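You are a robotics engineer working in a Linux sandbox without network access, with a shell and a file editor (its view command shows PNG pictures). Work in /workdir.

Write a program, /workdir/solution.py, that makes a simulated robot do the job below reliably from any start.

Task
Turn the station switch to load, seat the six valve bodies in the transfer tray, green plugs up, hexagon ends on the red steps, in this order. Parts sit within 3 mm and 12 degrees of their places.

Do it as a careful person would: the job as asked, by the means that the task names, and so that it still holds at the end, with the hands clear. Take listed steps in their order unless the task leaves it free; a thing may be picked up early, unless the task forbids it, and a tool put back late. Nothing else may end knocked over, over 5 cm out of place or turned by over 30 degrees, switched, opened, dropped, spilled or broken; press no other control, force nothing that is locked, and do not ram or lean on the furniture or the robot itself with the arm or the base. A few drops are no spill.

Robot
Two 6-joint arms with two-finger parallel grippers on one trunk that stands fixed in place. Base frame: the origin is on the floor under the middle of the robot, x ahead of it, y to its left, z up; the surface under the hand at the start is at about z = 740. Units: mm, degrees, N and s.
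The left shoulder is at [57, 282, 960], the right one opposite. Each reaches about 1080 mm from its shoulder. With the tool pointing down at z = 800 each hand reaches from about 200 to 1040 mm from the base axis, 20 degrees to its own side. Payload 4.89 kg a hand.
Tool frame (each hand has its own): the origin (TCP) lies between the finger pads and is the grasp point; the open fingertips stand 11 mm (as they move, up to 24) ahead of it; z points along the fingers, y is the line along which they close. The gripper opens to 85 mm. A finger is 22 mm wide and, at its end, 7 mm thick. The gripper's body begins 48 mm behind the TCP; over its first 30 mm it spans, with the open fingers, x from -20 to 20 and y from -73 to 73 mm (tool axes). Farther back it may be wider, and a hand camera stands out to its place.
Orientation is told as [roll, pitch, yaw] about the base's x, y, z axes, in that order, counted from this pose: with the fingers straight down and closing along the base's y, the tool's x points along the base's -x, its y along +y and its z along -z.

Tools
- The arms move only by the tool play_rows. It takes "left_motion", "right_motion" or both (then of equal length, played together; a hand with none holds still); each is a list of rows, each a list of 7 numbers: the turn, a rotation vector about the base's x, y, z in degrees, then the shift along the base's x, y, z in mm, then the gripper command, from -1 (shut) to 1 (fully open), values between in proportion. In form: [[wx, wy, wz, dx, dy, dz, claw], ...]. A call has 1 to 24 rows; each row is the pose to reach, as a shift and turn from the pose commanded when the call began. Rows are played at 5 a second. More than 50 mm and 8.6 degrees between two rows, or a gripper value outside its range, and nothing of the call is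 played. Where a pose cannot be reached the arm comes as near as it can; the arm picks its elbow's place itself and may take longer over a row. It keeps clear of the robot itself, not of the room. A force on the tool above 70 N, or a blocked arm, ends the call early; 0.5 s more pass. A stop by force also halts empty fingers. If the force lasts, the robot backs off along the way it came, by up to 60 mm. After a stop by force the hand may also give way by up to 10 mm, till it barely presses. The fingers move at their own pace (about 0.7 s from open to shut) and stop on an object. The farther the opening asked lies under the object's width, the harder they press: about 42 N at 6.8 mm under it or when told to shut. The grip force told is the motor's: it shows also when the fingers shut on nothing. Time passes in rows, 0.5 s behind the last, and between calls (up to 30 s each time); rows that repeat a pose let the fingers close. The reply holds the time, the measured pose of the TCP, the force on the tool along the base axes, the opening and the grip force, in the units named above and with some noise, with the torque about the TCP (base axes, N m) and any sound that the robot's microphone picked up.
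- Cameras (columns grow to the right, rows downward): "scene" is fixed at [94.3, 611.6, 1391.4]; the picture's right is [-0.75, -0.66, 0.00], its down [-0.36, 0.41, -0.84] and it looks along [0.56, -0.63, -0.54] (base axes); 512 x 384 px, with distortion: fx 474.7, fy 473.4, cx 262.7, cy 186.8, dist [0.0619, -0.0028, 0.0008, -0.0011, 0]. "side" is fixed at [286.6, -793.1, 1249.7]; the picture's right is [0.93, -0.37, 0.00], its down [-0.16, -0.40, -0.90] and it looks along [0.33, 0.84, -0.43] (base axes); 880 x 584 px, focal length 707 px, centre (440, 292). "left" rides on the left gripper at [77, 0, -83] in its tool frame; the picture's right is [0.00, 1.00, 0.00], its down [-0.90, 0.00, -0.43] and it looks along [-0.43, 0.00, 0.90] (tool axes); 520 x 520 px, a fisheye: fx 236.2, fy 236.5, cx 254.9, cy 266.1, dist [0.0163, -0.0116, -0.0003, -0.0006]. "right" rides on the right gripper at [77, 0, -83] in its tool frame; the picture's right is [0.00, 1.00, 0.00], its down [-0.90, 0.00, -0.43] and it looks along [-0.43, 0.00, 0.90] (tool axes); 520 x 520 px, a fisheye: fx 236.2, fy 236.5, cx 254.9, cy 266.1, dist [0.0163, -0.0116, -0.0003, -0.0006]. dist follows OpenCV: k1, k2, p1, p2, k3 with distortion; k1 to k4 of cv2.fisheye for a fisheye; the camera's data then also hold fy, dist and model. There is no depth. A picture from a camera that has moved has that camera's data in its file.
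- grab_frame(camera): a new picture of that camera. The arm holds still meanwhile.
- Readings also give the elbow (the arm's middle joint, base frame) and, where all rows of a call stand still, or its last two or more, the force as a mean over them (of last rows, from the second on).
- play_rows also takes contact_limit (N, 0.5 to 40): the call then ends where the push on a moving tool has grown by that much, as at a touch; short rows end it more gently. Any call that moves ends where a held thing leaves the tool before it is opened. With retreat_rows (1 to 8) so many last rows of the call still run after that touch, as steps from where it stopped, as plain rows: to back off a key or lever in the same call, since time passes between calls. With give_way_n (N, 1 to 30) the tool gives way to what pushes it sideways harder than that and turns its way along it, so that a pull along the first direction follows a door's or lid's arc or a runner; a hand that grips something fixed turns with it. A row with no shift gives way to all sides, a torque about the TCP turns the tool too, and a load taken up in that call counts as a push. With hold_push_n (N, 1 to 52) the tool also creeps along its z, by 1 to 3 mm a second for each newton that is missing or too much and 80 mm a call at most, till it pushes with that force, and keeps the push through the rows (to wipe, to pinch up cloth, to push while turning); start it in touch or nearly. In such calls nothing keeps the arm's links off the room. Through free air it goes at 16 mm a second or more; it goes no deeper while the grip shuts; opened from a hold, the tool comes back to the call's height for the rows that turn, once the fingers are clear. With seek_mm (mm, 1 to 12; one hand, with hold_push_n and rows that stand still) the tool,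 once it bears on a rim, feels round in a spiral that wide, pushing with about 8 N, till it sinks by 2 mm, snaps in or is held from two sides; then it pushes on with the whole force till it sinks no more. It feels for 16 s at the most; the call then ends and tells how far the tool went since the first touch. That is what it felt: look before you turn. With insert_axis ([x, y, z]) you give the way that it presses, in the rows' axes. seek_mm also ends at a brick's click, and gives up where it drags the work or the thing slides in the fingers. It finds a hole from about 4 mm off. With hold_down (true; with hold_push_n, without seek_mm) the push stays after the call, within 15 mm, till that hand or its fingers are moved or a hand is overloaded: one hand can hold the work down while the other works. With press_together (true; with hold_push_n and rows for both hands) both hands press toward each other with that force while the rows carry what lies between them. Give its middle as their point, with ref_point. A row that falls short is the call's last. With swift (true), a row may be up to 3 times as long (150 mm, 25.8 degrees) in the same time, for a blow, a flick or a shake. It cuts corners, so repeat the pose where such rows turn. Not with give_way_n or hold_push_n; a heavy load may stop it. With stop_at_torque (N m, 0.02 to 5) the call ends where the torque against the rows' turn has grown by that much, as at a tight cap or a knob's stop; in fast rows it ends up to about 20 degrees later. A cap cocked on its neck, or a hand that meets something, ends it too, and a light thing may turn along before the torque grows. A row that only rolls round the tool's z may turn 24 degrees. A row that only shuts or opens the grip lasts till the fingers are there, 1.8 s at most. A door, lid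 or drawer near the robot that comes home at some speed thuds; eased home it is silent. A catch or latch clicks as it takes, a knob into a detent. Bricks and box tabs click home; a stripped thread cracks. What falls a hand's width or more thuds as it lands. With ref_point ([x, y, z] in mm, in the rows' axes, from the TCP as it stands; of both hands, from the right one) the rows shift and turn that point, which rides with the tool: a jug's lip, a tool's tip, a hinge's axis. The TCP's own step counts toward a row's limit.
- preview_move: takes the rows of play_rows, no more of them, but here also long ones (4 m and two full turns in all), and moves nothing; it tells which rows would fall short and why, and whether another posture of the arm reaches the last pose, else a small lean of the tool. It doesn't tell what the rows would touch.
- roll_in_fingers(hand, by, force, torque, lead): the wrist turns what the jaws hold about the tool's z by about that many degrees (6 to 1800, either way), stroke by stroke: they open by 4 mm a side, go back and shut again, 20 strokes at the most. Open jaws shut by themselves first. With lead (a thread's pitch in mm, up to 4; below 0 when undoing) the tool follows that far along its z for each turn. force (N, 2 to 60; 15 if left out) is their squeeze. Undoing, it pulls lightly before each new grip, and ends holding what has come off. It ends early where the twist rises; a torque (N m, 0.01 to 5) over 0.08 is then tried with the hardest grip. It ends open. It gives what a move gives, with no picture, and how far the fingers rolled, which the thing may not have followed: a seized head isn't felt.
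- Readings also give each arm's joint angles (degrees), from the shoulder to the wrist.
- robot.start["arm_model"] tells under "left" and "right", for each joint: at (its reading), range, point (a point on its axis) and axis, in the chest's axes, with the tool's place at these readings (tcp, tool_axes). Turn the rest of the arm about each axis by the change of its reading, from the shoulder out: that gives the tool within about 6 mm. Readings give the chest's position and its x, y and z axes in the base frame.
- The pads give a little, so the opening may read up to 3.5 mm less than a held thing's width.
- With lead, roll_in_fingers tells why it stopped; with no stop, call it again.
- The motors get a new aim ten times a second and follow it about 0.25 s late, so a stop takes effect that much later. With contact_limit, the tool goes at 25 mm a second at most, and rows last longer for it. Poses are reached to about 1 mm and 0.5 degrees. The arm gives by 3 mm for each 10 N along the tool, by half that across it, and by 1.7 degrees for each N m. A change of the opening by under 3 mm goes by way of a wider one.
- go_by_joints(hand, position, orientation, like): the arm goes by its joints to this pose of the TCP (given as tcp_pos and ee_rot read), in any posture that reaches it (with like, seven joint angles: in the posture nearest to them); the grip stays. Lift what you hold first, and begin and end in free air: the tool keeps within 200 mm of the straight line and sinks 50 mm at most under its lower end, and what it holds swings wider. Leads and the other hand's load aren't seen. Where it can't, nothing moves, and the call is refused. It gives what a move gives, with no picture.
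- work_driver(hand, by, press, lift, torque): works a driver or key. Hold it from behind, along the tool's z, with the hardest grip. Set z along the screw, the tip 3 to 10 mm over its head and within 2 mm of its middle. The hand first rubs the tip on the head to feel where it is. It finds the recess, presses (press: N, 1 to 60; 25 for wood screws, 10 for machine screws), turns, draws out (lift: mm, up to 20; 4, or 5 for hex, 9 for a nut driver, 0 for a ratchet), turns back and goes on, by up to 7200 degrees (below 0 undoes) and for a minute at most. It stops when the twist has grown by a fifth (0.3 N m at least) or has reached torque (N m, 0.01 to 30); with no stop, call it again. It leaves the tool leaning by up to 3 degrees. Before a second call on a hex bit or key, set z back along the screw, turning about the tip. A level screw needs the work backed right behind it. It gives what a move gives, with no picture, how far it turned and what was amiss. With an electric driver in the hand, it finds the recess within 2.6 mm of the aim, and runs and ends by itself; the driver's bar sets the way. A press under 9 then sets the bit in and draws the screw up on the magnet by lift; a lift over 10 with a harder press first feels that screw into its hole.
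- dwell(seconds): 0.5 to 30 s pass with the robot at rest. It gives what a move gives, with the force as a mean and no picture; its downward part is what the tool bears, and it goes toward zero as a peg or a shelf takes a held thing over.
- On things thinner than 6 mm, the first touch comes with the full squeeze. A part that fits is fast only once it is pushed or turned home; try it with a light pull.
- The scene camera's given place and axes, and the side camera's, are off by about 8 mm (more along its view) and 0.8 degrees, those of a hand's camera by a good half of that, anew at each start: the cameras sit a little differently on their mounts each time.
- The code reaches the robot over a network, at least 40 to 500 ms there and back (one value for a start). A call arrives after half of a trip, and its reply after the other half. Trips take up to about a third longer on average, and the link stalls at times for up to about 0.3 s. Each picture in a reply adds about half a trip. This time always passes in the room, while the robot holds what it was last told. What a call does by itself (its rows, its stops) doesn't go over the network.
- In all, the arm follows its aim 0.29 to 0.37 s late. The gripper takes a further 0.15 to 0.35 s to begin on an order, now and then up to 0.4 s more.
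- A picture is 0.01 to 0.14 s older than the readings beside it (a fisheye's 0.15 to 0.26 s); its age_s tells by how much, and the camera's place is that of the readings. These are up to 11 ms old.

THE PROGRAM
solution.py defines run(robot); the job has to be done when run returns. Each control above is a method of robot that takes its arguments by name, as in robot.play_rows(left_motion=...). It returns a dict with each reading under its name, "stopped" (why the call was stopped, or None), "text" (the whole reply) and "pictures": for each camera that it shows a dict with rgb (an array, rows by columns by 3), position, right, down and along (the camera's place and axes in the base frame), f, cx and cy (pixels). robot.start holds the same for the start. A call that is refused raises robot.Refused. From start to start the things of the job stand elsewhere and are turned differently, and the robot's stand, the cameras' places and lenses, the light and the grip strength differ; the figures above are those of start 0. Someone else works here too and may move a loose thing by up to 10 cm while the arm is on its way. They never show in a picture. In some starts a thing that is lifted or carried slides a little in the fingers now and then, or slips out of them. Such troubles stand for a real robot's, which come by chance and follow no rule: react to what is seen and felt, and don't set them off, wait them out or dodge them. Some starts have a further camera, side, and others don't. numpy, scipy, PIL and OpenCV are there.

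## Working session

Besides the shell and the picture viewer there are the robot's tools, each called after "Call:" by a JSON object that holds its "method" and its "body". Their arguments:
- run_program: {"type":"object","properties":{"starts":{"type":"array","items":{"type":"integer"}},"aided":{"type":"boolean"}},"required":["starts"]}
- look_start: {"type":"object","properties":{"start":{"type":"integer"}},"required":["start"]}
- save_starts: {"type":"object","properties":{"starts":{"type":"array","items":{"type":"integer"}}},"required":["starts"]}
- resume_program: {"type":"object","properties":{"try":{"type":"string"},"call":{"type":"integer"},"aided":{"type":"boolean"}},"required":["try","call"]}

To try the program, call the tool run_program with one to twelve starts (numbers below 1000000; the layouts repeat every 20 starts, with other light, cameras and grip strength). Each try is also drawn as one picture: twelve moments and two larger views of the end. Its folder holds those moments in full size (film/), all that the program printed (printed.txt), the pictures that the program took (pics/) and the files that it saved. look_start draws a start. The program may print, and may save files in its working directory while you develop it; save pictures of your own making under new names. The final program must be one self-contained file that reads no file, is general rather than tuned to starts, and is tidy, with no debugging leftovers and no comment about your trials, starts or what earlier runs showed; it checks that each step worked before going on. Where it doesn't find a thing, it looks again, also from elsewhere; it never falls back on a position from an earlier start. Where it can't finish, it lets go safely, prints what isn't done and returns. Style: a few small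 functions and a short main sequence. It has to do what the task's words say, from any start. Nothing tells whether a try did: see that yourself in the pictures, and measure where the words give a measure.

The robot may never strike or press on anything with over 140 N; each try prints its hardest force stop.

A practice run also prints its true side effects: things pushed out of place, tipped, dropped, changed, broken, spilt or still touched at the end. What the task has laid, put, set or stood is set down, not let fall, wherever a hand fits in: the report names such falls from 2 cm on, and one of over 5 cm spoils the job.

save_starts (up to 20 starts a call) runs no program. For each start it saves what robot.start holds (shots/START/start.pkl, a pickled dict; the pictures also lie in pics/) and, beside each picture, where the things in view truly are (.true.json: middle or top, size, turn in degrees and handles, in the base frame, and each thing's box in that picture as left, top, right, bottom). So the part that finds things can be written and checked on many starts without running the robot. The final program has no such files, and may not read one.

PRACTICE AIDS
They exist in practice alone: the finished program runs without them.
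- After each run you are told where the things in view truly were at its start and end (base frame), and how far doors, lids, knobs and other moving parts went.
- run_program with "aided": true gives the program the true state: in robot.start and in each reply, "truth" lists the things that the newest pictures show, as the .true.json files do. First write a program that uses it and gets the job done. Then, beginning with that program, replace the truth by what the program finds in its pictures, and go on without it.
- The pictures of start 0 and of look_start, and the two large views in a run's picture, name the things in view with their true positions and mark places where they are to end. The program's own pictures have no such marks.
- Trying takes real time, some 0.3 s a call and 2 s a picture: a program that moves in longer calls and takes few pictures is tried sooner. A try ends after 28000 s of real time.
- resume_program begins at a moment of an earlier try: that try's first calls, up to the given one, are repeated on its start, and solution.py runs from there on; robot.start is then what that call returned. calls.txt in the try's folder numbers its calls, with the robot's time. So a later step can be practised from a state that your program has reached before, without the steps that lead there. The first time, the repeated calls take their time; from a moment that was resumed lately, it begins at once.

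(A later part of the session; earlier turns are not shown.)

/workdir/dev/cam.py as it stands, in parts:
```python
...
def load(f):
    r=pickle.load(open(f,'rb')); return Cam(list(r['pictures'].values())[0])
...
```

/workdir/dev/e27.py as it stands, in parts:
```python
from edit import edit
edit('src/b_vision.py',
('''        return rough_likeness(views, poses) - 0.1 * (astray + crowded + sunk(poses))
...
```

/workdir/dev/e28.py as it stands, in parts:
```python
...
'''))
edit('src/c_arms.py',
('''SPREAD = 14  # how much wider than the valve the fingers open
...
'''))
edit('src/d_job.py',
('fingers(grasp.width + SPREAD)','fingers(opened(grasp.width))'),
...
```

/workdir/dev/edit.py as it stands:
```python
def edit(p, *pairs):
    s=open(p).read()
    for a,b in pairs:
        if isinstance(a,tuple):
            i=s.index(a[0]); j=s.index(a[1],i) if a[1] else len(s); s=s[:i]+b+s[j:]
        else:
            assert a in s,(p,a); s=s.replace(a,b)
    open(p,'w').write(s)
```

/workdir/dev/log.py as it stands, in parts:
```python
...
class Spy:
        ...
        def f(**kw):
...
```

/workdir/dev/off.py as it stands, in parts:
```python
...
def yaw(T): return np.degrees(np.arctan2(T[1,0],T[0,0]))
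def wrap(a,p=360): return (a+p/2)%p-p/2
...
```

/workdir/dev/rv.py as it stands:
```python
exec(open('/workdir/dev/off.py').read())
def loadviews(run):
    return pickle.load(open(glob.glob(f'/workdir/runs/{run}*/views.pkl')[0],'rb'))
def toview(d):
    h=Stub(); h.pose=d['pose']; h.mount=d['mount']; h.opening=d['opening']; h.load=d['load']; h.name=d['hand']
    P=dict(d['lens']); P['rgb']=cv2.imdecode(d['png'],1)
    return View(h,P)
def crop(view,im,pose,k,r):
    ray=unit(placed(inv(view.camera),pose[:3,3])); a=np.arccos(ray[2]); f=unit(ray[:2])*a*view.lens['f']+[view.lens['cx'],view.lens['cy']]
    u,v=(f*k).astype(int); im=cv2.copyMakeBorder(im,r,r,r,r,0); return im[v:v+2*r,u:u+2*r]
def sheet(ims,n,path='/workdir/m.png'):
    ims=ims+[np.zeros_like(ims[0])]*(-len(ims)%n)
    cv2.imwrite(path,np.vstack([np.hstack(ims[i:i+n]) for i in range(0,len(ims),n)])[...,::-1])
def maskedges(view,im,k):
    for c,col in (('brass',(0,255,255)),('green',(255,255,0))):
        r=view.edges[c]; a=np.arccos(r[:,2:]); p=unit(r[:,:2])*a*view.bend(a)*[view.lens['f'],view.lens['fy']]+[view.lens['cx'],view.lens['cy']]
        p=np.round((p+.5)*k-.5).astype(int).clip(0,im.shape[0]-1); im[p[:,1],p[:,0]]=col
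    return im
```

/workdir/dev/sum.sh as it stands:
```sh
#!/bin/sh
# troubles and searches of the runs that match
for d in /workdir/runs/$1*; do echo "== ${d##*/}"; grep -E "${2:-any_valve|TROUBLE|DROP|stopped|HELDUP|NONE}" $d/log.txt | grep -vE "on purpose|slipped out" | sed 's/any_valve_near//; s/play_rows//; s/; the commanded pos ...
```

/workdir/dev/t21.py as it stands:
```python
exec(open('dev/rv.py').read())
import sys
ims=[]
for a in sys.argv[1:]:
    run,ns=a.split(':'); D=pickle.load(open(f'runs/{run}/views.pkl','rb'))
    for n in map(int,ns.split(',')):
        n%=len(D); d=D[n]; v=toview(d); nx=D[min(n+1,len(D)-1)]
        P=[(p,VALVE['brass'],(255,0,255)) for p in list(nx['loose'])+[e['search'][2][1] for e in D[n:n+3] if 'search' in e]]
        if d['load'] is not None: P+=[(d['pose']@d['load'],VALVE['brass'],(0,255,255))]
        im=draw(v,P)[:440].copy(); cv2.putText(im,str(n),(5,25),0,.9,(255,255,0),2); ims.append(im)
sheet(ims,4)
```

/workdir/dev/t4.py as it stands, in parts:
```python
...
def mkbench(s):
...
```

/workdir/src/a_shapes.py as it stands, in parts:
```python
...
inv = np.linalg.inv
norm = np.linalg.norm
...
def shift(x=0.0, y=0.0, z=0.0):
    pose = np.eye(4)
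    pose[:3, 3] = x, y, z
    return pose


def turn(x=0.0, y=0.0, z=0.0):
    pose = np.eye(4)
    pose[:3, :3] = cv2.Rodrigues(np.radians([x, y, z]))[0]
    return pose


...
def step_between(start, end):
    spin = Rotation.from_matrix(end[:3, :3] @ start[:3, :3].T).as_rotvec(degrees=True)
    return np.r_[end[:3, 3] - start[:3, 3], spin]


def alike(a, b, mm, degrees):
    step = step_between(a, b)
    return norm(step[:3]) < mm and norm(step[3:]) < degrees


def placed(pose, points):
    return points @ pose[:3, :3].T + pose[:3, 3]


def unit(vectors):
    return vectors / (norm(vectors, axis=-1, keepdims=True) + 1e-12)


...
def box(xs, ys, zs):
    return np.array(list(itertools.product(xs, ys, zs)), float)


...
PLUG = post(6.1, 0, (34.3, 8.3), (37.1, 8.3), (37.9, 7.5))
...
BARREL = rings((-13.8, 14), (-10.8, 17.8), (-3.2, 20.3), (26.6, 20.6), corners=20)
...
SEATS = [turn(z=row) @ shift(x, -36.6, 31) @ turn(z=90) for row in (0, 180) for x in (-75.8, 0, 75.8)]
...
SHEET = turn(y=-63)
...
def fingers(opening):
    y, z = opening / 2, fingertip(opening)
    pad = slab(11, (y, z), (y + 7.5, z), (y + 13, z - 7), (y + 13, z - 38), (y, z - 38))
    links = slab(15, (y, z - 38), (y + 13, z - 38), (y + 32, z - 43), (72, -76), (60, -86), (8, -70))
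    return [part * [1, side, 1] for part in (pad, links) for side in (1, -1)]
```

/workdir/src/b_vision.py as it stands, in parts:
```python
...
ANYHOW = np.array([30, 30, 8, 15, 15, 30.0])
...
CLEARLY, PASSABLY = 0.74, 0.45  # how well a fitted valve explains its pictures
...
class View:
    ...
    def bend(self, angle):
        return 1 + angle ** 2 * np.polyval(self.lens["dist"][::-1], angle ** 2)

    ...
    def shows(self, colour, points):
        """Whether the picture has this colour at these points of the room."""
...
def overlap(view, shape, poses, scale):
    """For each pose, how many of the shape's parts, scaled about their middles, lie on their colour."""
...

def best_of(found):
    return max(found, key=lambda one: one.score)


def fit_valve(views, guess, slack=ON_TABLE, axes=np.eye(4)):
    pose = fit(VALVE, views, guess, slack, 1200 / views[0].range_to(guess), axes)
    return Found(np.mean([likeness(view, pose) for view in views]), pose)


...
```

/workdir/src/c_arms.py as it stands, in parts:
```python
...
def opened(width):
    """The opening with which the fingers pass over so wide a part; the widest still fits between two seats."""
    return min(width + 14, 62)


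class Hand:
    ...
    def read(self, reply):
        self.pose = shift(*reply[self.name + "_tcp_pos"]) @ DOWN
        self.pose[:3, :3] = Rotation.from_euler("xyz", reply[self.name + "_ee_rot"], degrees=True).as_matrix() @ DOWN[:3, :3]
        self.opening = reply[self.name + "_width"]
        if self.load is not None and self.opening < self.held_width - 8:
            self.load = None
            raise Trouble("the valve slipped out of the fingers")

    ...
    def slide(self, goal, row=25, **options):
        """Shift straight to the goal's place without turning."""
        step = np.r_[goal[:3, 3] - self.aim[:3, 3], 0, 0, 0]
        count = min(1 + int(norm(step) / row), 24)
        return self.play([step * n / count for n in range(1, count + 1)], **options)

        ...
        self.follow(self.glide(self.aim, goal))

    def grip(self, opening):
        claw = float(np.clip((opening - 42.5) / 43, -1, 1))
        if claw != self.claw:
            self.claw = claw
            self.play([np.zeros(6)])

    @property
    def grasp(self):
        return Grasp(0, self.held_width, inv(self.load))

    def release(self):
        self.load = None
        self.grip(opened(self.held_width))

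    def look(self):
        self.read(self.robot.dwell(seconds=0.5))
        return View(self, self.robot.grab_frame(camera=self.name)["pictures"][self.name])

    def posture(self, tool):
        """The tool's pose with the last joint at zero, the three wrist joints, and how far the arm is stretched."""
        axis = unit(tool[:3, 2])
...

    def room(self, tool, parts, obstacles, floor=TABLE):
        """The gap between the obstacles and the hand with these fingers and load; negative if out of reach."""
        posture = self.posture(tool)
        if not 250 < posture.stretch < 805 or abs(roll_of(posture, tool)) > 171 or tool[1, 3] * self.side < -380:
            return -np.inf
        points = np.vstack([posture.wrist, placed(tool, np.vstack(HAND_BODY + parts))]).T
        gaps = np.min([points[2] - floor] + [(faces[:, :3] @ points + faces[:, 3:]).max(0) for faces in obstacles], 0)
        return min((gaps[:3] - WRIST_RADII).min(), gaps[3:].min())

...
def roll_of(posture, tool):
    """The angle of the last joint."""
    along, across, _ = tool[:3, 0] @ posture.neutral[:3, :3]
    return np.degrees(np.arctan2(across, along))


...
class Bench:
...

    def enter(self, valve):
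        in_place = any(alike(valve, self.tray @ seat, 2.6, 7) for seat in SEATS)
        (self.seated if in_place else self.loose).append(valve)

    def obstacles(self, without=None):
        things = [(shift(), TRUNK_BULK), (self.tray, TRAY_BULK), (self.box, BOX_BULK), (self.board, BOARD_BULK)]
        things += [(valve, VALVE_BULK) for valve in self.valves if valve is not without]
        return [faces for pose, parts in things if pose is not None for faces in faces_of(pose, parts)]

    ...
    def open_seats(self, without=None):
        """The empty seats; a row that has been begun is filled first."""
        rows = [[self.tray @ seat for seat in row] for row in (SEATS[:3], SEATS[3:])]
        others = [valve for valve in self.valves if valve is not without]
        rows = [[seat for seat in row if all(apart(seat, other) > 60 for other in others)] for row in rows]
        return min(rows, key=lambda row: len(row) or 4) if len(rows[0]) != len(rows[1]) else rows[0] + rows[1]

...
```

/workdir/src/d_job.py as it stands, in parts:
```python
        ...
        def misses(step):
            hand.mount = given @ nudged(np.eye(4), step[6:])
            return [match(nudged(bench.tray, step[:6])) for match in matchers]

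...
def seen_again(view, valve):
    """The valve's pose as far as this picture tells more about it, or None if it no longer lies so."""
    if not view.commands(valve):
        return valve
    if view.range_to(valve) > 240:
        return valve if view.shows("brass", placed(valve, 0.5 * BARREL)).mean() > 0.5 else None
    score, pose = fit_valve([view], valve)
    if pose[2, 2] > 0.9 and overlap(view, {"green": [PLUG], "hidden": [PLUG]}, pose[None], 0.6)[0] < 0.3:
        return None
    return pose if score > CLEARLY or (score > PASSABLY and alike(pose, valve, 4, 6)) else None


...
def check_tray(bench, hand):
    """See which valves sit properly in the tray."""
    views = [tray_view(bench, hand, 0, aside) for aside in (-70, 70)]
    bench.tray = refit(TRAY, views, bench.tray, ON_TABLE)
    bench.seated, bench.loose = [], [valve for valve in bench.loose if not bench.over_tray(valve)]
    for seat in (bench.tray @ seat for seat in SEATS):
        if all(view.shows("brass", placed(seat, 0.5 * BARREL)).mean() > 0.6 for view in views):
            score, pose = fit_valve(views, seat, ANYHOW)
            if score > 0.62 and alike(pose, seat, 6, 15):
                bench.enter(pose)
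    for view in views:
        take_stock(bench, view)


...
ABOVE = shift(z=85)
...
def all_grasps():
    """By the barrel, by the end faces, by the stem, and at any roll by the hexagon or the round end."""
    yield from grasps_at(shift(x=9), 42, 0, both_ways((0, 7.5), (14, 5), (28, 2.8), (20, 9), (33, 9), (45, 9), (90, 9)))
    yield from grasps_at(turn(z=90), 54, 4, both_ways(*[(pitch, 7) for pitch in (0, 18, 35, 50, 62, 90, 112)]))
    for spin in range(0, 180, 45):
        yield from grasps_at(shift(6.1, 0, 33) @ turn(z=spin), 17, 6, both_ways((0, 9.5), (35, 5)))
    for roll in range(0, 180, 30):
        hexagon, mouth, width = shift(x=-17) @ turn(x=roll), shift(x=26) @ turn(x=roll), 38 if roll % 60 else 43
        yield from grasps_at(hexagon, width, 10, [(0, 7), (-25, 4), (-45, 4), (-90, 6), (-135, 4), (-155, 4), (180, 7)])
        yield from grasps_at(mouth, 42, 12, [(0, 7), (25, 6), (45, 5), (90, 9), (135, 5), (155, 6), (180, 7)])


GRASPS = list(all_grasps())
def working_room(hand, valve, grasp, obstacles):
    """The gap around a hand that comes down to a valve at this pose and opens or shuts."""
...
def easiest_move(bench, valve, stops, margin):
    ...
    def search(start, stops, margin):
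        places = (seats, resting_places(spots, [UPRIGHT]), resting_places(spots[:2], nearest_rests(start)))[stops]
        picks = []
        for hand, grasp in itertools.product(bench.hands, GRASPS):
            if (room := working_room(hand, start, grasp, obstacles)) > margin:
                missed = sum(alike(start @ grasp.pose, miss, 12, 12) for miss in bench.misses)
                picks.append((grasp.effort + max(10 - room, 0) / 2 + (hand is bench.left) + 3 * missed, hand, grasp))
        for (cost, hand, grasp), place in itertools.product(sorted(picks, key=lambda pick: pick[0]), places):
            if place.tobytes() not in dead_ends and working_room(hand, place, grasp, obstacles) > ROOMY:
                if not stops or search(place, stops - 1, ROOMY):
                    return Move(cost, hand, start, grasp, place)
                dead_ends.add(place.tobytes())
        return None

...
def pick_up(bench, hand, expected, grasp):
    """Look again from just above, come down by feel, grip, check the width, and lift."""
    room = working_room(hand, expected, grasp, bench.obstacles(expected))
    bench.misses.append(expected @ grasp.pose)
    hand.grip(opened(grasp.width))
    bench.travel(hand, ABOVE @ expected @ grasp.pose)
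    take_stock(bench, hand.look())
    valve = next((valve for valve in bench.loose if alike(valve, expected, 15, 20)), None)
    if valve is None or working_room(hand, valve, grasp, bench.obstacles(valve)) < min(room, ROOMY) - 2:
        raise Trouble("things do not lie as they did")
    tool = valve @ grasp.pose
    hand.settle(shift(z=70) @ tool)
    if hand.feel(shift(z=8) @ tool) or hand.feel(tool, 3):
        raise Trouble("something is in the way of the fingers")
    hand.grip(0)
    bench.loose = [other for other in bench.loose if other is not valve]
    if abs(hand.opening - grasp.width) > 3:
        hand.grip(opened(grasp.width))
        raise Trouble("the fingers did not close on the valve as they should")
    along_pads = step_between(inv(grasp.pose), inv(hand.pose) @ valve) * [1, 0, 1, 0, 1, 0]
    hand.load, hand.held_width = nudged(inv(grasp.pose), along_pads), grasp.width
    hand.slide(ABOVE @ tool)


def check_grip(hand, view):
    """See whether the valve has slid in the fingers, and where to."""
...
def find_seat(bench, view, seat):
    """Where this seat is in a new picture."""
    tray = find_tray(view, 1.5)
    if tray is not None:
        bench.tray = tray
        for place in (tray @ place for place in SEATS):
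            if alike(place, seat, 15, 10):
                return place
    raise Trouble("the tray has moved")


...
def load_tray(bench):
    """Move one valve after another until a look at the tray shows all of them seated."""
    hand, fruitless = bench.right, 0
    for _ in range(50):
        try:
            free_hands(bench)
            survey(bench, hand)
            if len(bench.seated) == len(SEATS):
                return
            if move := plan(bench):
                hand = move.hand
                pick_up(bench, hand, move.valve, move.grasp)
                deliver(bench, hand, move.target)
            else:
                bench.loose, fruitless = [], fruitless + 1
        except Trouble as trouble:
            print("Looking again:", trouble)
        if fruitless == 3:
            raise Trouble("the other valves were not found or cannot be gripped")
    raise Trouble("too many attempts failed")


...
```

```bash
cd /workdir && dev/sum.sh 023_start19 "any_valve|TROUBLE|DROP|stopped|HELDUP|NONE|plan |press" 170
```

```text
== 023_start19
[c58 p15] plan right valve (924.5,-213.2,761.0 y-167.9 t0.0) grasp w42 x9 cost-1 tilt0 -> (728.5,-36.5,771.0 y109.3 t0.0) 
[c76 p18] press [-0.3 0.1 0.2 0.1 0.1 0.2] w 42.3
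[c85 p20] plan right valve (770.9,-167.8,761.0 y175.2 t0.0) grasp w42 x9 cost-1 tilt0 -> (800.0,-11.7,771.0 y109.2 t0.0) 
[c103 p23] press [-0.3 -0.4 -0.1 0.1 -0. -0.4] w 42.1
[c112 p25] plan left valve (652.4,-224.9,761.0 y-151.0 t0.0) grasp w42 x10 cost2 tilt14 -> (871.9,13.7,771.0 y109.3 t0.0) 
[c133 p28] press [-0.9 -0.8 0.2 -0.1 0.1 0.1] w 42.2
[c142 p30] plan right valve (873.0,-138.4,761.0 y5.1 t0.0) grasp w42 x9 cost-1 tilt0 -> (775.6,57.5,771.0 y-70.6 t0.0) 
[c154 p31] DROP at [821.4 -4.5 871.7]
[c170 p36] at [855. 9.] score 0.48 (843.6,9.2,776.4 y-152.0 t17.1) err[ 9.9 -1.8 -3.5] dy-81.0 tt24
[c205 p47] at [885.6 29.3] score 0.55 (876.0,14.6,770.0 y108.1 t0.9) err[ 0.1 -0.3 -0.5] dy-0.9 tt0
[c205 p47] plan right valve (843.6,9.2,776.4 y-152.0 t17.1) grasp w42 x11 cost4 tilt11 -> (776.1,57.8,771.0 y-70.7 t0.0) 
[c209 p48] pick_up TROUBLE things do not lie as they did
[c225 p53] at [855.5 7.9] score 0.51 (842.1,6.4,776.9 y-161.6 t21.6) err[ 8.8 -4.1 -3.2] dy-90.6 tt24
[c234 p56] at [889.3 33.7] score 0.58 (875.9,14.5,770.4 y108.1 t1.1) err[ 0.1 -0.4 -0.1] dy-0.9 tt0
[c234 p56] plan left valve (842.1,6.4,776.9 y-161.6 t21.6) grasp w42 x10 cost2 tilt8 -> (776.0,57.6,771.0 y-70.7 t0.0) 
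[c241 p57] feel  8 (left hand): the force on the tool changed by as much as was asked[835.5, 5.7, 822.6]
[c241 p57] pick_up TROUBLE something is in the way of the fingers
[c259 p62] at [847.4 0.7] score 0.49 (834.2,9.9,778.5 y-134.1 t32.6) err[ 2.7 -0.2 -2.3] dy-63.1 tt26
[c268 p65] at [891.2 1.1] score 0.58 (875.7,14.7,770.5 y108.7 t1.2) err[-0.2 -0.3 -0. ] dy-0.3 tt0
[c268 p65] plan right valve (834.2,9.9,778.5 y-134.1 t32.6) grasp w42 x11 cost5 tilt15 -> (775.6,57.5,771.0 y-70.6 t0.0) 
[c273 p66] pick_up TROUBLE things do not lie as they did
[c290 p71] at [858.2 7.5] score 0.54 (876.0,14.2,770.5 y108.3 t1.2) err[ 0.1 -0.7 0. ] dy-0.7 tt0
[c299 p74] at [887.4 33.2] score 0.69 (832.8,10.5,780.2 y-70.6 t25.8) err[ 0.2 0.8 -0.2] dy0.4 tt26
[c299 p74] plan left valve (795.9,-13.6,770.7 y109.7 t1.3) grasp w17 x6 cost6 tilt1 -> (847.5,82.7,771.0 y-70.7 t0.0) 
[c313 p75] DROP at [884.8 99.3 904. ]
[c330 p80] at [846.3 0.3] score 0.52 (843.0,4.8,777.6 y22.8 t5.8) err[ 7.4 -5.4 -2. ] dy92.8 tt26
[c339 p83] at [962.8 108.5] score 0.86 (962.7,110.4,761.0 y-60.1 t111.3) err[ 0.6 0.3 -0. ] dy-0.1 tt112
[c348 p86] at [892.1 -9.5] score 0.59 (875.7,14.6,770.5 y109.0 t1.2) err[-0.1 -0.4 0. ] dy-0.0 tt0
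[c348 p86] plan left valve (843.0,4.8,777.6 y22.8 t5.8) grasp w17 x6 cost7 tilt6 -> (800.0,-11.5,771.0 y109.4 t0.0) 
[c353 p87] pick_up TROUBLE things do not lie as they did
[c370 p92] at [845.5 0.2] score 0.46 (855.0,11.4,776.1 y153.5 t5.8) err[19.2 -0.4 -3.5] dy-136.5 tt26
[c379 p95] at [891.2 -0.6] score 0.59 (875.6,14.6,771.0 y109.1 t1.2) err[-0.2 -0.3 0.5] dy0.1 tt0
[c406 p104] at [849.3 -27.6] score 0.48 (843.6,1.6,778.1 y14.9 t12.0) err[ 7.7 -7.6 -1.5] dy84.9 tt26
[c420 p108] at [848.5 -24.9] score 0.52 (845.6,8.5,775.7 y-140.2 t16.1) err[11.6 -1.2 -4.1] dy-70.2 tt26
[c434 p112] at [884.5 31.3] score 0.53 (876.0,14.5,770.3 y108.0 t1.0) err[ 0.1 -0.4 -0.2] dy-1.0 tt0
[c447 p116] plan right valve (855.0,11.4,776.1 y153.5 t5.8) grasp w42 x9 cost0 tilt6 -> (800.0,-11.3,771.0 y109.4 t0.0) 
[c453 p117] pick_up TROUBLE things do not lie as they did
[c469 p122] at [859.7 7.5] score 0.46 (843.0,13.7,776.2 y155.5 t21.9) err[ 9.9 1.4 -4. ] dy-134.5 tt26
[c484 p127] at [896.9 10.3] score 0.56 (875.8,14.6,770.6 y108.4 t1.1) err[-0. -0.3 0.1] dy-0.6 tt0
[c484 p127] plan right valve (843.0,13.7,776.2 y155.5 t21.9) grasp w17 x8 cost9 tilt24 -> (800.1,-11.7,771.0 y109.2 t0.0) 
[c502 p130] press [-0.6 -0.2 14.7 -0.1 0. -0.2] w 18.3
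[c506 p131] press [-0.8 -0.5 14.2 0.1 -0.1 0.5] w 17.6
[c510 p132] press [ 0.9 0.2 14.2 -0.1 -0.1 -0.1] w 17.6
[c514 p133] press [-2.4 -0.6 13.7 -0.1 0.2 -0.1] w 17.6
[c518 p134] press [ 3. 1.5 13.4 0.1 -0.3 -0.2] w 17.6
[c518 p134] set_down TROUBLE the valve does not come to rest at its place
[c528 p136] press [ 0.2 -0.4 13.1 -0.2 0.2 -0.1] w 17.6
[c532 p137] press [-1.4 0.1 12.4 0.1 -0.2 0.4] w 17.6
[c536 p138] press [ 1.1 -0. 12.5 0.1 0.1 -0.2] w 17.6
[c540 p139] press [-2.9 0.2 12.2 -0.1 0. -0.2] w 17.6
[c544 p140] press [ 3.3 -0.7 12. -0.3 -0. 0.3] w 17.6
[c544 p140] set_down TROUBLE the valve does not come to rest at its place
[c554 p142] press (560.5,-39.8,763.4 y0.1 t0.3) w 17.6
[c564 p144] plan left valve (875.1,14.6,770.6 y108.7 t1.7) grasp w42 x10 cost5 tilt14 -> (800.2,-11.5,771.0 y109.3 t0.0) 
[c583 p147] press [ 0.6 -0.2 0.2 0.1 -0. 0.1] w 42.1
[c592 p149] plan left valve (560.0,-40.0,761.0 y0.0 t0.0) grasp w42 x10 cost2 tilt14 -> (871.4,14.0,771.0 y109.4 t0.0) 
[c596 p150] pick_up TROUBLE things do not lie as they did
[c603 p152] plan left valve (569.3,-44.3,761.0 y124.6 t0.0) grasp w42 x10 cost2 tilt14 -> (871.6,14.0,771.0 y109.4 t0.0) 
[c615 p153] DROP at [735.7 24. 872.3]
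[c632 p158] at [743.9 16.4] score 0.76 (751.1,13.5,779.3 y106.5 t7.4) err[ 0.2 -0.3 -1.3] dy0.5 tt7
[c632 p158] plan left valve (751.1,13.5,779.3 y106.5 t7.4) grasp w42 x10 cost2 tilt15 -> (871.4,13.9,771.0 y109.4 t0.0) 
[c651 p161] press [ 0.5 -0.2 -0.9 -0.1 0.4 -0.1] w 42.0
[c660 p163] plan right valve (725.6,-38.4,770.7 y111.1 t0.4) grasp w42 x9 cost2 tilt0 -> (728.9,-36.5,771.0 y109.4 t0.0) 
[c679 p166] press [-0.5 0.3 -0.4 -0.2 0.1 -0.2] w 42.2
[c688 p168] plan right valve (802.7,-10.8,770.3 y106.5 t1.2) grasp w42 x9 cost2 tilt1 -> (799.9,-11.5,771.0 y109.2 t0.0) 
[c699 p169] DROP at [817.4 -3.7 871.4]
[c715 p174] at [799.7 -20.5] score 0.80 (793.0,-14.9,776.9 y90.7 t90.1) err[ 0.5 0. -0.1] dy-0.3 tt90
[c715 p174] plan right valve (793.0,-14.9,776.9 y90.7 t90.1) grasp w38 x-17 cost11 tilt16 -> (560.0,-40.0,761.0 y0.0 t112.0) 
[c733 p177] press (560.4,-40.2,761.6 y0.0 t111.9) w 37.5
[c751 p182] at [560. -40.] score 0.80 (561.7,-40.3,760.8 y1.1 t110.3) err[-0.5 -0.4 -0.1] dy0.1 tt112
[c751 p182] plan right valve (561.7,-40.3,760.8 y1.1 t110.3) grasp w54 x0 cost9 tilt60 -> (560.0,-40.0,761.0 y0.0 t0.0) 
[c770 p185] press (561.4,-40.1,760.7 y0.2 t0.3) w 53.9
[c779 p187] plan right valve (839.6,-302.2,761.0 y-151.9 t0.0) grasp w42 x9 cost-1 tilt0 -> (800.0,-11.4,771.0 y109.2 t0.0) 
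[c792 p188] DROP at [779.4 -11.5 869.7]
[c808 p193] at [809.2 -7.6] score 0.82 (804.4,-10.3,771.5 y110.8 t48.8) err[ 0.3 0. -0.9] dy-0.2 tt49
[c808 p193] plan right valve (804.4,-10.3,771.5 y110.8 t48.8) grasp w54 x-0 cost10 tilt2 -> (600.0,-200.0,761.0 y60.0 t0.0) 
[c826 p196] press (599.1,-199.4,760.4 y60.0 t0.2) w 53.6
[c835 p198] plan right valve (740.9,-280.5,761.0 y-151.8 t0.0) grasp w42 x9 cost-1 tilt0 -> (799.8,-11.4,771.0 y109.3 t0.0) 
[c855 p201] press [-0.3 -0.3 0.2 0.1 0.2 -0. ] w 41.8
[c864 p203] plan right valve (560.0,-40.0,761.0 y0.0 t0.0) grasp w42 x9 cost-1 tilt0 -> (775.8,57.7,771.0 y-70.7 t0.0) 
[c882 p206] press [-0.2 0.3 -0.1 -0. -0. -0.3] w 41.8
[c891 p208] plan right valve (600.0,-200.0,761.0 y60.0 t0.0) grasp w42 x9 cost-1 tilt0 -> (704.5,33.0,771.0 y-70.8 t0.0) 
[c909 p211] press [-0.1 -0. 0.1 -0.1 -0. 0.1] w 42.1
[c918 p213] plan NONE 
[c933 p218] at [958.1 116. ] score 0.88 (962.6,110.3,761.0 y-58.9 t111.4) err[ 0.3 0.4 -0.1] dy1.1 tt112
[c933 p218] plan NONE 
[c948 p223] at [958.1 115.3] score 0.88 (962.7,110.4,761.1 y-59.0 t111.2) err[0.5 0.5 0. ] dy1.0 tt112
[c948 p223] plan NONE 
```

```bash
cd /workdir && grep HELDUP runs/023_start12/log.txt | sed -n '1p;2p' | sed 's/time:.*left_joint/left_joint/; s/right_tcp.*right_joint/right_joint/' | cut -c1-700; python3 dev/t21.py 023_start19:31,32,33,34,35,220,221,222; grep find_station runs/023_start19/log.txt
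```

```text
[440s c182 p41] HELDUP left [ 461.9 -160.5  883. ] miss [-3.5 47.7 13.2 -6.9 -0.2  3.4] 30 roll 81 stretch 606 left_joint angles: [61.3, 45.3, 0.0, 84.3, 129.0, 148.9, -81.2] | left_elbow: [199.1, 151.9, 1257.6] | left hand out of reach, approached as far as the arm can: row 7 (row 7: the arm would meet the other arm; short by 21.0 mm and 3.0 degrees) | right_joint angles: [-41.3, -17.7, 0.0, 111.3, 93.9, 90.0, -41.4] | right_elbow: [-32.4, -328.6,
[467s c192 p43] HELDUP left [ 474.6 -199.9  871.2] miss [ 9.2  8.3  1.4 -4.7 -0.7  2.4] 22 roll 81 stretch 648 left_joint angles: [62.1, 51.1, 0.0, 75.2, 124.0, 150.4, -81.3] | left_elbow: [211.1, 123.2, 1226.0] | left hand out of reach, approached as far as the arm can: row 22 (row 22: the arm would meet the other arm; short by 12.0 mm and 5.0 degrees) | right_joint angles: [-41.4, -17.7, 0.0, 111.3, 93.9, 90.0, -41.4] | right_elbow: [-32.4, -328.6, 
[11s c8 p2] find_station tray (790.4,31.9,740.0 y18.9 t0.0) true [788.0, 23.0] -161.0 box (796.8,289.4,740.0 y-0.4 t0.0) board (993.4,-9.3,740.0 y1.2 t0.0) cpu 2.9
```

View /workdir/m.png

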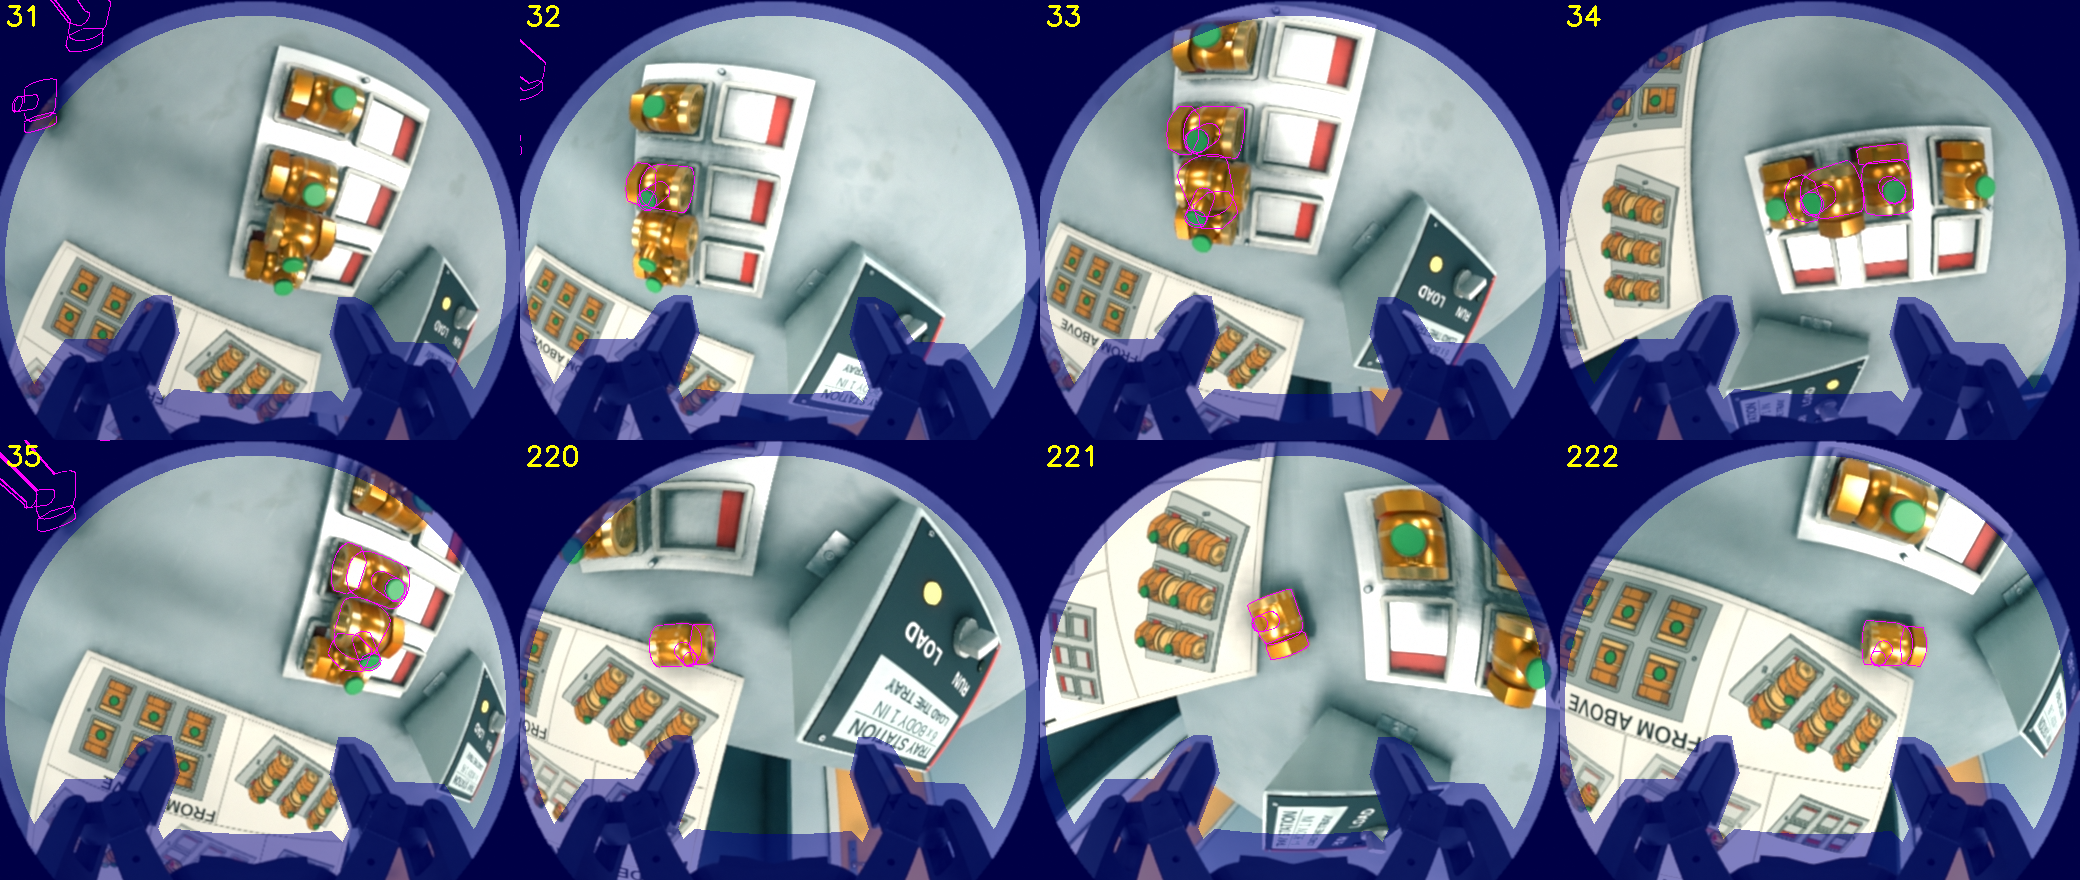

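```bash
cd /workdir && cat > dev/t28.py <<'EOF'
exec(open('dev/rv.py').read())
import re
from multiprocessing import Pool
def run1(r):
    D=pickle.load(open(r+'/views.pkl','rb')); out=[]
    for l in open(r+'/log.txt'):
        m=re.match(r'\[\d+s c\d+ p(\d+)\] check_tray tray \(([-\d.]+),([-\d.]+),740.0 y([-\d.]+)',l)
        if not m: continue
        p=int(m[1]); T=shift(float(m[2]),float(m[3]),740)@turn(z=float(m[4])); ds=D[p-2:p]; V=[toview(d) for d in ds]
        tr=[t for d in ds for t in d['truth'] or [] if 'valve' in t['name']]
        for s in SEATS:
            seat=T@s; br=min(v.shows("brass", placed(seat, 0.5 * BARREL)).mean() for v in V)
            if br<.6: continue
            sc,pose=fit_valve(V,seat,ANYHOW); pl=min(overlap(v,{'green':[PLUG]},seat[None],.6)[0] for v in V)
            c=placed(seat,np.array([0,0,8.])); t=min(tr,key=lambda t:norm(c-t['centre']))
            e=norm(c-t['centre']); dy=abs(wrap(yaw(seat)-t['yaw'])); st=step_between(seat,pose)
            out.append((r[5:],p,round(sc,2),round(pl,2),round(norm(st[:3]),1),round(norm(st[3:]),1),round(e,1),round(dy),t['tilt']))
    return out
with Pool(2) as p: R=sum(p.map(run1,sorted(glob.glob('runs/02[23]*')),1),[])
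pickle.dump(R,open('dev/t28.pkl','wb'))
good=[r for r in R if r[6]<4 and r[7]<8 and r[8]<8]; bad=[r for r in R if r not in good]
print(len(good),np.percentile([r[2:6] for r in good],[0,1,5,50,95,99,100],0))
print([r for r in good if r[2]<.65 or r[3]<.7])
print('bad'); 
for r in bad:
    if r[2]>.4 and r[4]<6 and r[5]<15: print(r)
EOF
time python3 dev/t28.py
```

```text
586 [[0.77 0.75 0.1  0.2 ]
 [0.78 0.83 0.2  0.3 ]
 [0.8  1.   0.4  0.4 ]
 [0.84 1.   1.   1.  ]
 [0.87 1.   1.9  2.1 ]
 [0.88 1.   3.01 3.4 ]
 [0.9  1.   4.   3.8 ]]
[]
bad
('022_start16', 70, np.float64(0.54), np.float64(0.0), np.float64(5.7), np.float64(4.5), np.float64(16.0), 2, 93)
('022_start16', 76, np.float64(0.54), np.float64(0.0), np.float64(5.7), np.float64(4.5), np.float64(16.0), 2, 93)
('022_start16', 90, np.float64(0.55), np.float64(0.0), np.float64(5.7), np.float64(4.7), np.float64(16.0), 2, 93)
('022_start16', 102, np.float64(0.55), np.float64(0.0), np.float64(5.9), np.float64(5.0), np.float64(16.1), 2, 94)
('022_start16', 108, np.float64(0.55), np.float64(0.0), np.float64(5.7), np.float64(4.2), np.float64(16.2), 2, 94)
('022_start16', 114, np.float64(0.54), np.float64(0.0), np.float64(5.9), np.float64(5.4), np.float64(16.2), 2, 94)
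('022_start16', 120, np.float64(0.55), np.float64(0.0), np.float64(5.6), np.float64(4.7), np.float64(16.2), 2, 94)
('022_start16', 126, np.float64(0.54), np.float64(0.0), np.float64(5.5), np.float64(4.8), np.float64(16.2), 2, 94)
('022_start16', 132, np.float64(0.55), np.float64(0.0), np.float64(5.5), np.float64(4.7), np.float64(16.0), 2, 94)
('022_start16', 138, np.float64(0.55), np.float64(0.0), np.float64(5.7), np.float64(4.8), np.float64(16.1), 2, 94)
('022_start16', 144, np.float64(0.54), np.float64(0.0), np.float64(5.8), np.float64(6.1), np.float64(16.4), 2, 94)
('022_start17', 48, np.float64(0.52), np.float64(0.0), np.float64(3.9), np.float64(11.6), np.float64(11.7), 0, 60)
('022_start17', 54, np.float64(0.51), np.float64(0.0), np.float64(3.8), np.float64(12.5), np.float64(11.7), 0, 60)
('022_start33', 22, np.float64(0.87), np.float64(0.92), np.float64(4.0), np.float64(1.5), np.float64(4.1), 2, 0)
('022_start7', 77, np.float64(0.87), np.float64(0.75), np.float64(5.0), np.float64(0.7), np.float64(4.7), 0, 0)
('023_start15', 52, np.float64(0.86), np.float64(0.83), np.float64(4.7), np.float64(1.9), np.float64(4.0), 1, 0)
('023_start19', 33, np.float64(0.76), np.float64(0.75), np.float64(4.6), np.float64(1.0), np.float64(5.1), 0, 0)
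('023_start19', 33, np.float64(0.55), np.float64(0.83), np.float64(4.1), np.float64(2.0), np.float64(4.4), 0, 0)
('023_start19', 50, np.float64(0.77), np.float64(0.75), np.float64(4.8), np.float64(1.2), np.float64(4.9), 0, 0)
('023_start19', 50, np.float64(0.55), np.float64(0.92), np.float64(3.8), np.float64(1.7), np.float64(4.5), 0, 0)
('023_start19', 59, np.float64(0.77), np.float64(0.75), np.float64(4.9), np.float64(1.1), np.float64(4.6), 0, 0)
('023_start19', 59, np.float64(0.58), np.float64(0.75), np.float64(4.1), np.float64(1.3), np.float64(4.8), 0, 0)
('023_start19', 68, np.float64(0.77), np.float64(0.75), np.float64(4.8), np.float64(1.3), np.float64(4.9), 0, 0)
('023_start19', 68, np.float64(0.56), np.float64(0.92), np.float64(3.6), np.float64(1.7), np.float64(4.5), 0, 0)
('023_start19', 77, np.float64(0.58), np.float64(0.75), np.float64(4.3), np.float64(1.4), np.float64(4.6), 0, 0)
('023_start19', 89, np.float64(0.57), np.float64(0.75), np.float64(4.2), np.float64(1.1), np.float64(4.6), 0, 0)
('023_start19', 119, np.float64(0.55), np.float64(0.83), np.float64(4.2), np.float64(1.7), np.float64(4.7), 0, 0)
('023_start19', 144, np.float64(0.87), np.float64(0.92), np.float64(3.5), np.float64(1.7), np.float64(4.5), 0, 0)
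('023_start19', 190, np.float64(0.59), np.float64(0.0), np.float64(4.7), np.float64(8.0), np.float64(10.9), 2, 49)
real	3m14.819s
user	6m8.664s
sys	0m3.617s
```

```bash
cd /workdir && cat > dev/e29.py <<'EOF'
from edit import edit
edit('src/d_job.py',
(('''    for seat in (bench.tray @ seat for seat in SEATS):
        if all(view.shows("brass"''','''    for view in views:
        take_stock'''),'''    plugged = [seat for seat in bench.seats if all(shows_plug(view, seat) for view in views)]
    least = 0.62 if len(plugged) == len(SEATS) else PASSABLY  # a stray valve may hide part of a seated one
    for seat in plugged:
        score, pose = fit_valve(views, seat, ANYHOW)
        if score > least and alike(pose, seat, 6, 15):
            bench.enter(pose)
'''),
('''overlap(view, {"green": [PLUG], "hidden": [PLUG]}, pose[None], 0.6)[0] < 0.3:''','''not shows_plug(view, pose):'''),
('''        for place in (tray @ place for place in SEATS):
''','''        for place in bench.seats:
'''),
('''            if (room := working_room(hand, start, grasp, obstacles)) > margin:
                missed = sum(alike(start @ grasp.pose, miss, 12, 12) for miss in bench.misses)
                picks.append''','''            room = working_room(hand, start, grasp, obstacles)
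            if room > margin and (missed := sum(alike(start @ grasp.pose, miss, 12, 12) for miss in bench.misses)) < 3:
                picks.append'''),
('''    hand.slide(ABOVE @ tool)


def check_grip''','''    bench.misses.pop()
    hand.slide(ABOVE @ tool)


def check_grip'''),
('bench.loose, fruitless = [], fruitless + 1','bench.loose, bench.misses, fruitless = [], [], fruitless + 1'))
edit('src/b_vision.py',
('''def best_of(found):''','''def shows_plug(view, valve):
    """Whether the plug of a valve at this pose shows, as far as the hand does not hide it."""
    return overlap(view, {"green": [PLUG], "hidden": [PLUG]}, valve[None], 0.6)[0] > 0.3


def best_of(found):'''))
edit('src/c_arms.py',
('''    def enter(self, valve):
        in_place = any(alike(valve, self.tray @ seat, 2.6, 7) for seat in SEATS)
''','''    @property
    def seats(self):
        return [self.tray @ seat for seat in SEATS]

    def enter(self, valve):
        in_place = any(alike(valve, seat, 2.6, 7) for seat in self.seats)
'''),
('''        rows = [[self.tray @ seat for seat in row] for row in (SEATS[:3], SEATS[3:])]
''','''        rows = self.seats[:3], self.seats[3:]
'''),
('''        if not 250 < posture.stretch < 805 or abs(roll_of(posture, tool)) > 171 or tool[1, 3] * self.side < -380:
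            return -np.inf
''','''        if not 250 < posture.stretch < 805 or abs(roll_of(posture, tool)) > 171 or self.meets_other_arm(posture):
            return -np.inf
'''),
('''    def room(self, tool''','''    def meets_other_arm(self, posture):
        """Whether the wrist comes near the other shoulder, or the other hand at its rest."""
        points = np.vstack([posture.wrist, posture.neutral[:3, 3]])[:, :2] * [1, -1]
        return norm(points - self.shoulder[:2], axis=1).min() < 300 or (points[:, 1] * self.side).max() > 380

    def room(self, tool'''))
EOF
python3 dev/e29.py; cat > dev/t29.py <<'EOF'
import sys; sys.argv.append('x'); exec(open('dev/t4.py').read())
D=pickle.load(open('runs/023_start19/views.pkl','rb')); d=D[-1]
b=mkbench(19); b.tray,b.box,b.board,b.seated=d['tray'],d['box'],d['board'],d['seated']; v=d['search'][2][1]; b.loose=[v]
print(b.board[:2,3],yaw(b.board),b.box[:2,3],(inv(b.board)@v)[:3,3])
names=['trunk','tray0','tray1','box','knob','board']+['v']*20
obs=b.obstacles(v); R=[]
for h in b.hands:
    for g in GRASPS:
        tool=v@g.pose
        if tool[2,2]>-.4 or abs(tool[2,1])>.4: continue
        parts=fingers(g.width)+fingers(opened(g.width)); r=h.room(tool,parts,obs); p=h.posture(tool)
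        each=[h.room(tool,parts,[o],floor=0) for o in obs]
        R.append((r,h.name,g.width,tool[:3,2],round(p.stretch),round(roll_of(p,tool)),names[int(np.argmin(each))],h.room(ABOVE@tool,parts,obs)))
for r in sorted(R,key=lambda r:-r[0])[:14]: print(r)
print([ (r[1],r[2],r[3],r[4]) for r in R if r[1]=='left' and r[0]==-np.inf and r[4]<860][:20])
EOF
python3 dev/t29.py
```

```text
[995.01 -19.04] 0.9976664118795711 [793.42 284.51] [-30.05 129.98  21.08]
(np.float64(-10.752349663210481), 'left', 43, array([ 0.33, -0.28, -0.9 ]), 734, -128, 'box', np.float64(27.88887712940749))
(np.float64(-18.26604704204283), 'left', 38, array([ 0.14, -0.73, -0.67]), 756, -132, 'box', np.float64(7.129867260904746))
(np.float64(-25.873372467498115), 'left', 43, array([ 0.45, -0.54, -0.71]), 700, -129, 'box', np.float64(9.463842245143667))
(np.float64(-26.68258916999909), 'left', 43, array([ 0.33, -0.28, -0.9 ]), 734, 52, 'box', np.float64(27.88887712940749))
(np.float64(-34.743556021714795), 'left', 43, array([ 0.45, -0.54, -0.71]), 700, 51, 'box', np.float64(-5.871072664299021))
(np.float64(-38.144455607856116), 'left', 38, array([ 0.14, -0.73, -0.67]), 756, 48, 'box', np.float64(-6.818254750464575))
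(-inf, 'right', 54, array([ 0.01,  0.02, -1.  ]), 937, -8, 'trunk', -inf)
(-inf, 'right', 54, array([ 0.01,  0.02, -1.  ]), 937, 172, 'trunk', -inf)
(-inf, 'right', 54, array([-0.32, -0.18, -0.93]), 1041, -7, 'trunk', -inf)
(-inf, 'right', 54, array([-0.32, -0.18, -0.93]), 1041, 173, 'trunk', -inf)
(-inf, 'right', 54, array([-0.65, -0.38, -0.65]), 1168, -5, 'trunk', -inf)
(-inf, 'right', 54, array([-0.65, -0.38, -0.65]), 1168, 175, 'trunk', -inf)
(-inf, 'right', 54, array([-0.75, -0.45, -0.48]), 1215, -4, 'trunk', -inf)
(-inf, 'right', 54, array([-0.75, -0.45, -0.48]), 1215, 176, 'trunk', -inf)
[('left', 54, array([ 0.01,  0.02, -1.  ]), 847), ('left', 54, array([ 0.01,  0.02, -1.  ]), 847), ('left', 38, array([-0.07, -0.52, -0.85]), 817), ('left', 38, array([-0.07, -0.52, -0.85]), 817), ('left', 43, array([ 0.12,  0.09, -0.99]), 811), ('left', 43, array([ 0.12,  0.09, -0.99]), 811), ('left', 42, array([ 0.12,  0.09, -0.99]), 845), ('left', 42, array([ 0.12,  0.09, -0.99]), 845)]
```

```bash
cd /workdir && python3 - <<'EOF'
import sys; sys.path.insert(0,'dev')
from edit import edit
edit('src/d_job.py',('(0, 18, 35, 50, 62, 90, 112)','(0, 18, 35, 50, 62, 76, 90, 112, 126, 140, 160)'))
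EOF
python3 dev/t29.py | head -6; echo "print(simulate(b,True))" >> dev/t29.py; python3 dev/t29.py | tail -1
```

```text
[995.01 -19.04] 0.9976664118795711 [793.42 284.51] [-30.05 129.98  21.08]
(np.float64(9.262637013349035), 'left', 54, array([ 0.41,  0.26, -0.88]), 779, 136, 'board', np.float64(30.013001861875807))
(np.float64(5.478597893318238), 'left', 54, array([ 0.41,  0.26, -0.88]), 779, -44, 'v', np.float64(30.013001861875807))
(np.float64(-10.752349663210481), 'left', 43, array([ 0.33, -0.28, -0.9 ]), 734, -128, 'box', np.float64(27.88887712940749))
(np.float64(-12.922969212183148), 'left', 54, array([ 0.64,  0.39, -0.66]), 759, 141, 'box', np.float64(34.157030787816836))
(np.float64(-12.922969212183261), 'left', 54, array([ 0.64,  0.39, -0.66]), 759, -39, 'box', np.float64(29.797879100948307))
 |l54/29 r9 T |r54/62 r8 T |l42/0 r14 S 3s
```

```bash
cd /workdir && cat > dev/t30.py <<'EOF'
exec(open('dev/rv.py').read())
D=loadviews('023_start22'); 
best=[]
for n in (0,1,2):
    d=D[n]; v=toview(d); B=D[8]['board']@SHEET
    g=np.dstack(np.meshgrid(np.linspace(215,-215,860),np.linspace(305,0,610)))
    P=placed(B,np.dstack([g[...,1],g[...,0],0*g[...,0]]))
    ray=unit(placed(inv(v.camera),P)); a=np.arccos(ray[...,2:]); f=unit(ray[...,:2])*a*v.bend(a)*[v.lens['f'],v.lens['fy']]+[v.lens['cx'],v.lens['cy']]
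    best.append(cv2.remap(v.lens['rgb'],f[...,0].astype('f4'),f[...,1].astype('f4'),cv2.INTER_CUBIC))
from PIL import Image
im=Image.open('start0/pics/000_side.png').convert('RGB'); print(im.size)
sheet([cv2.resize(np.array(im),(919,610))[:,:860],best[1]],2)
EOF
python3 dev/t30.py
```

```text
(880, 584)
```

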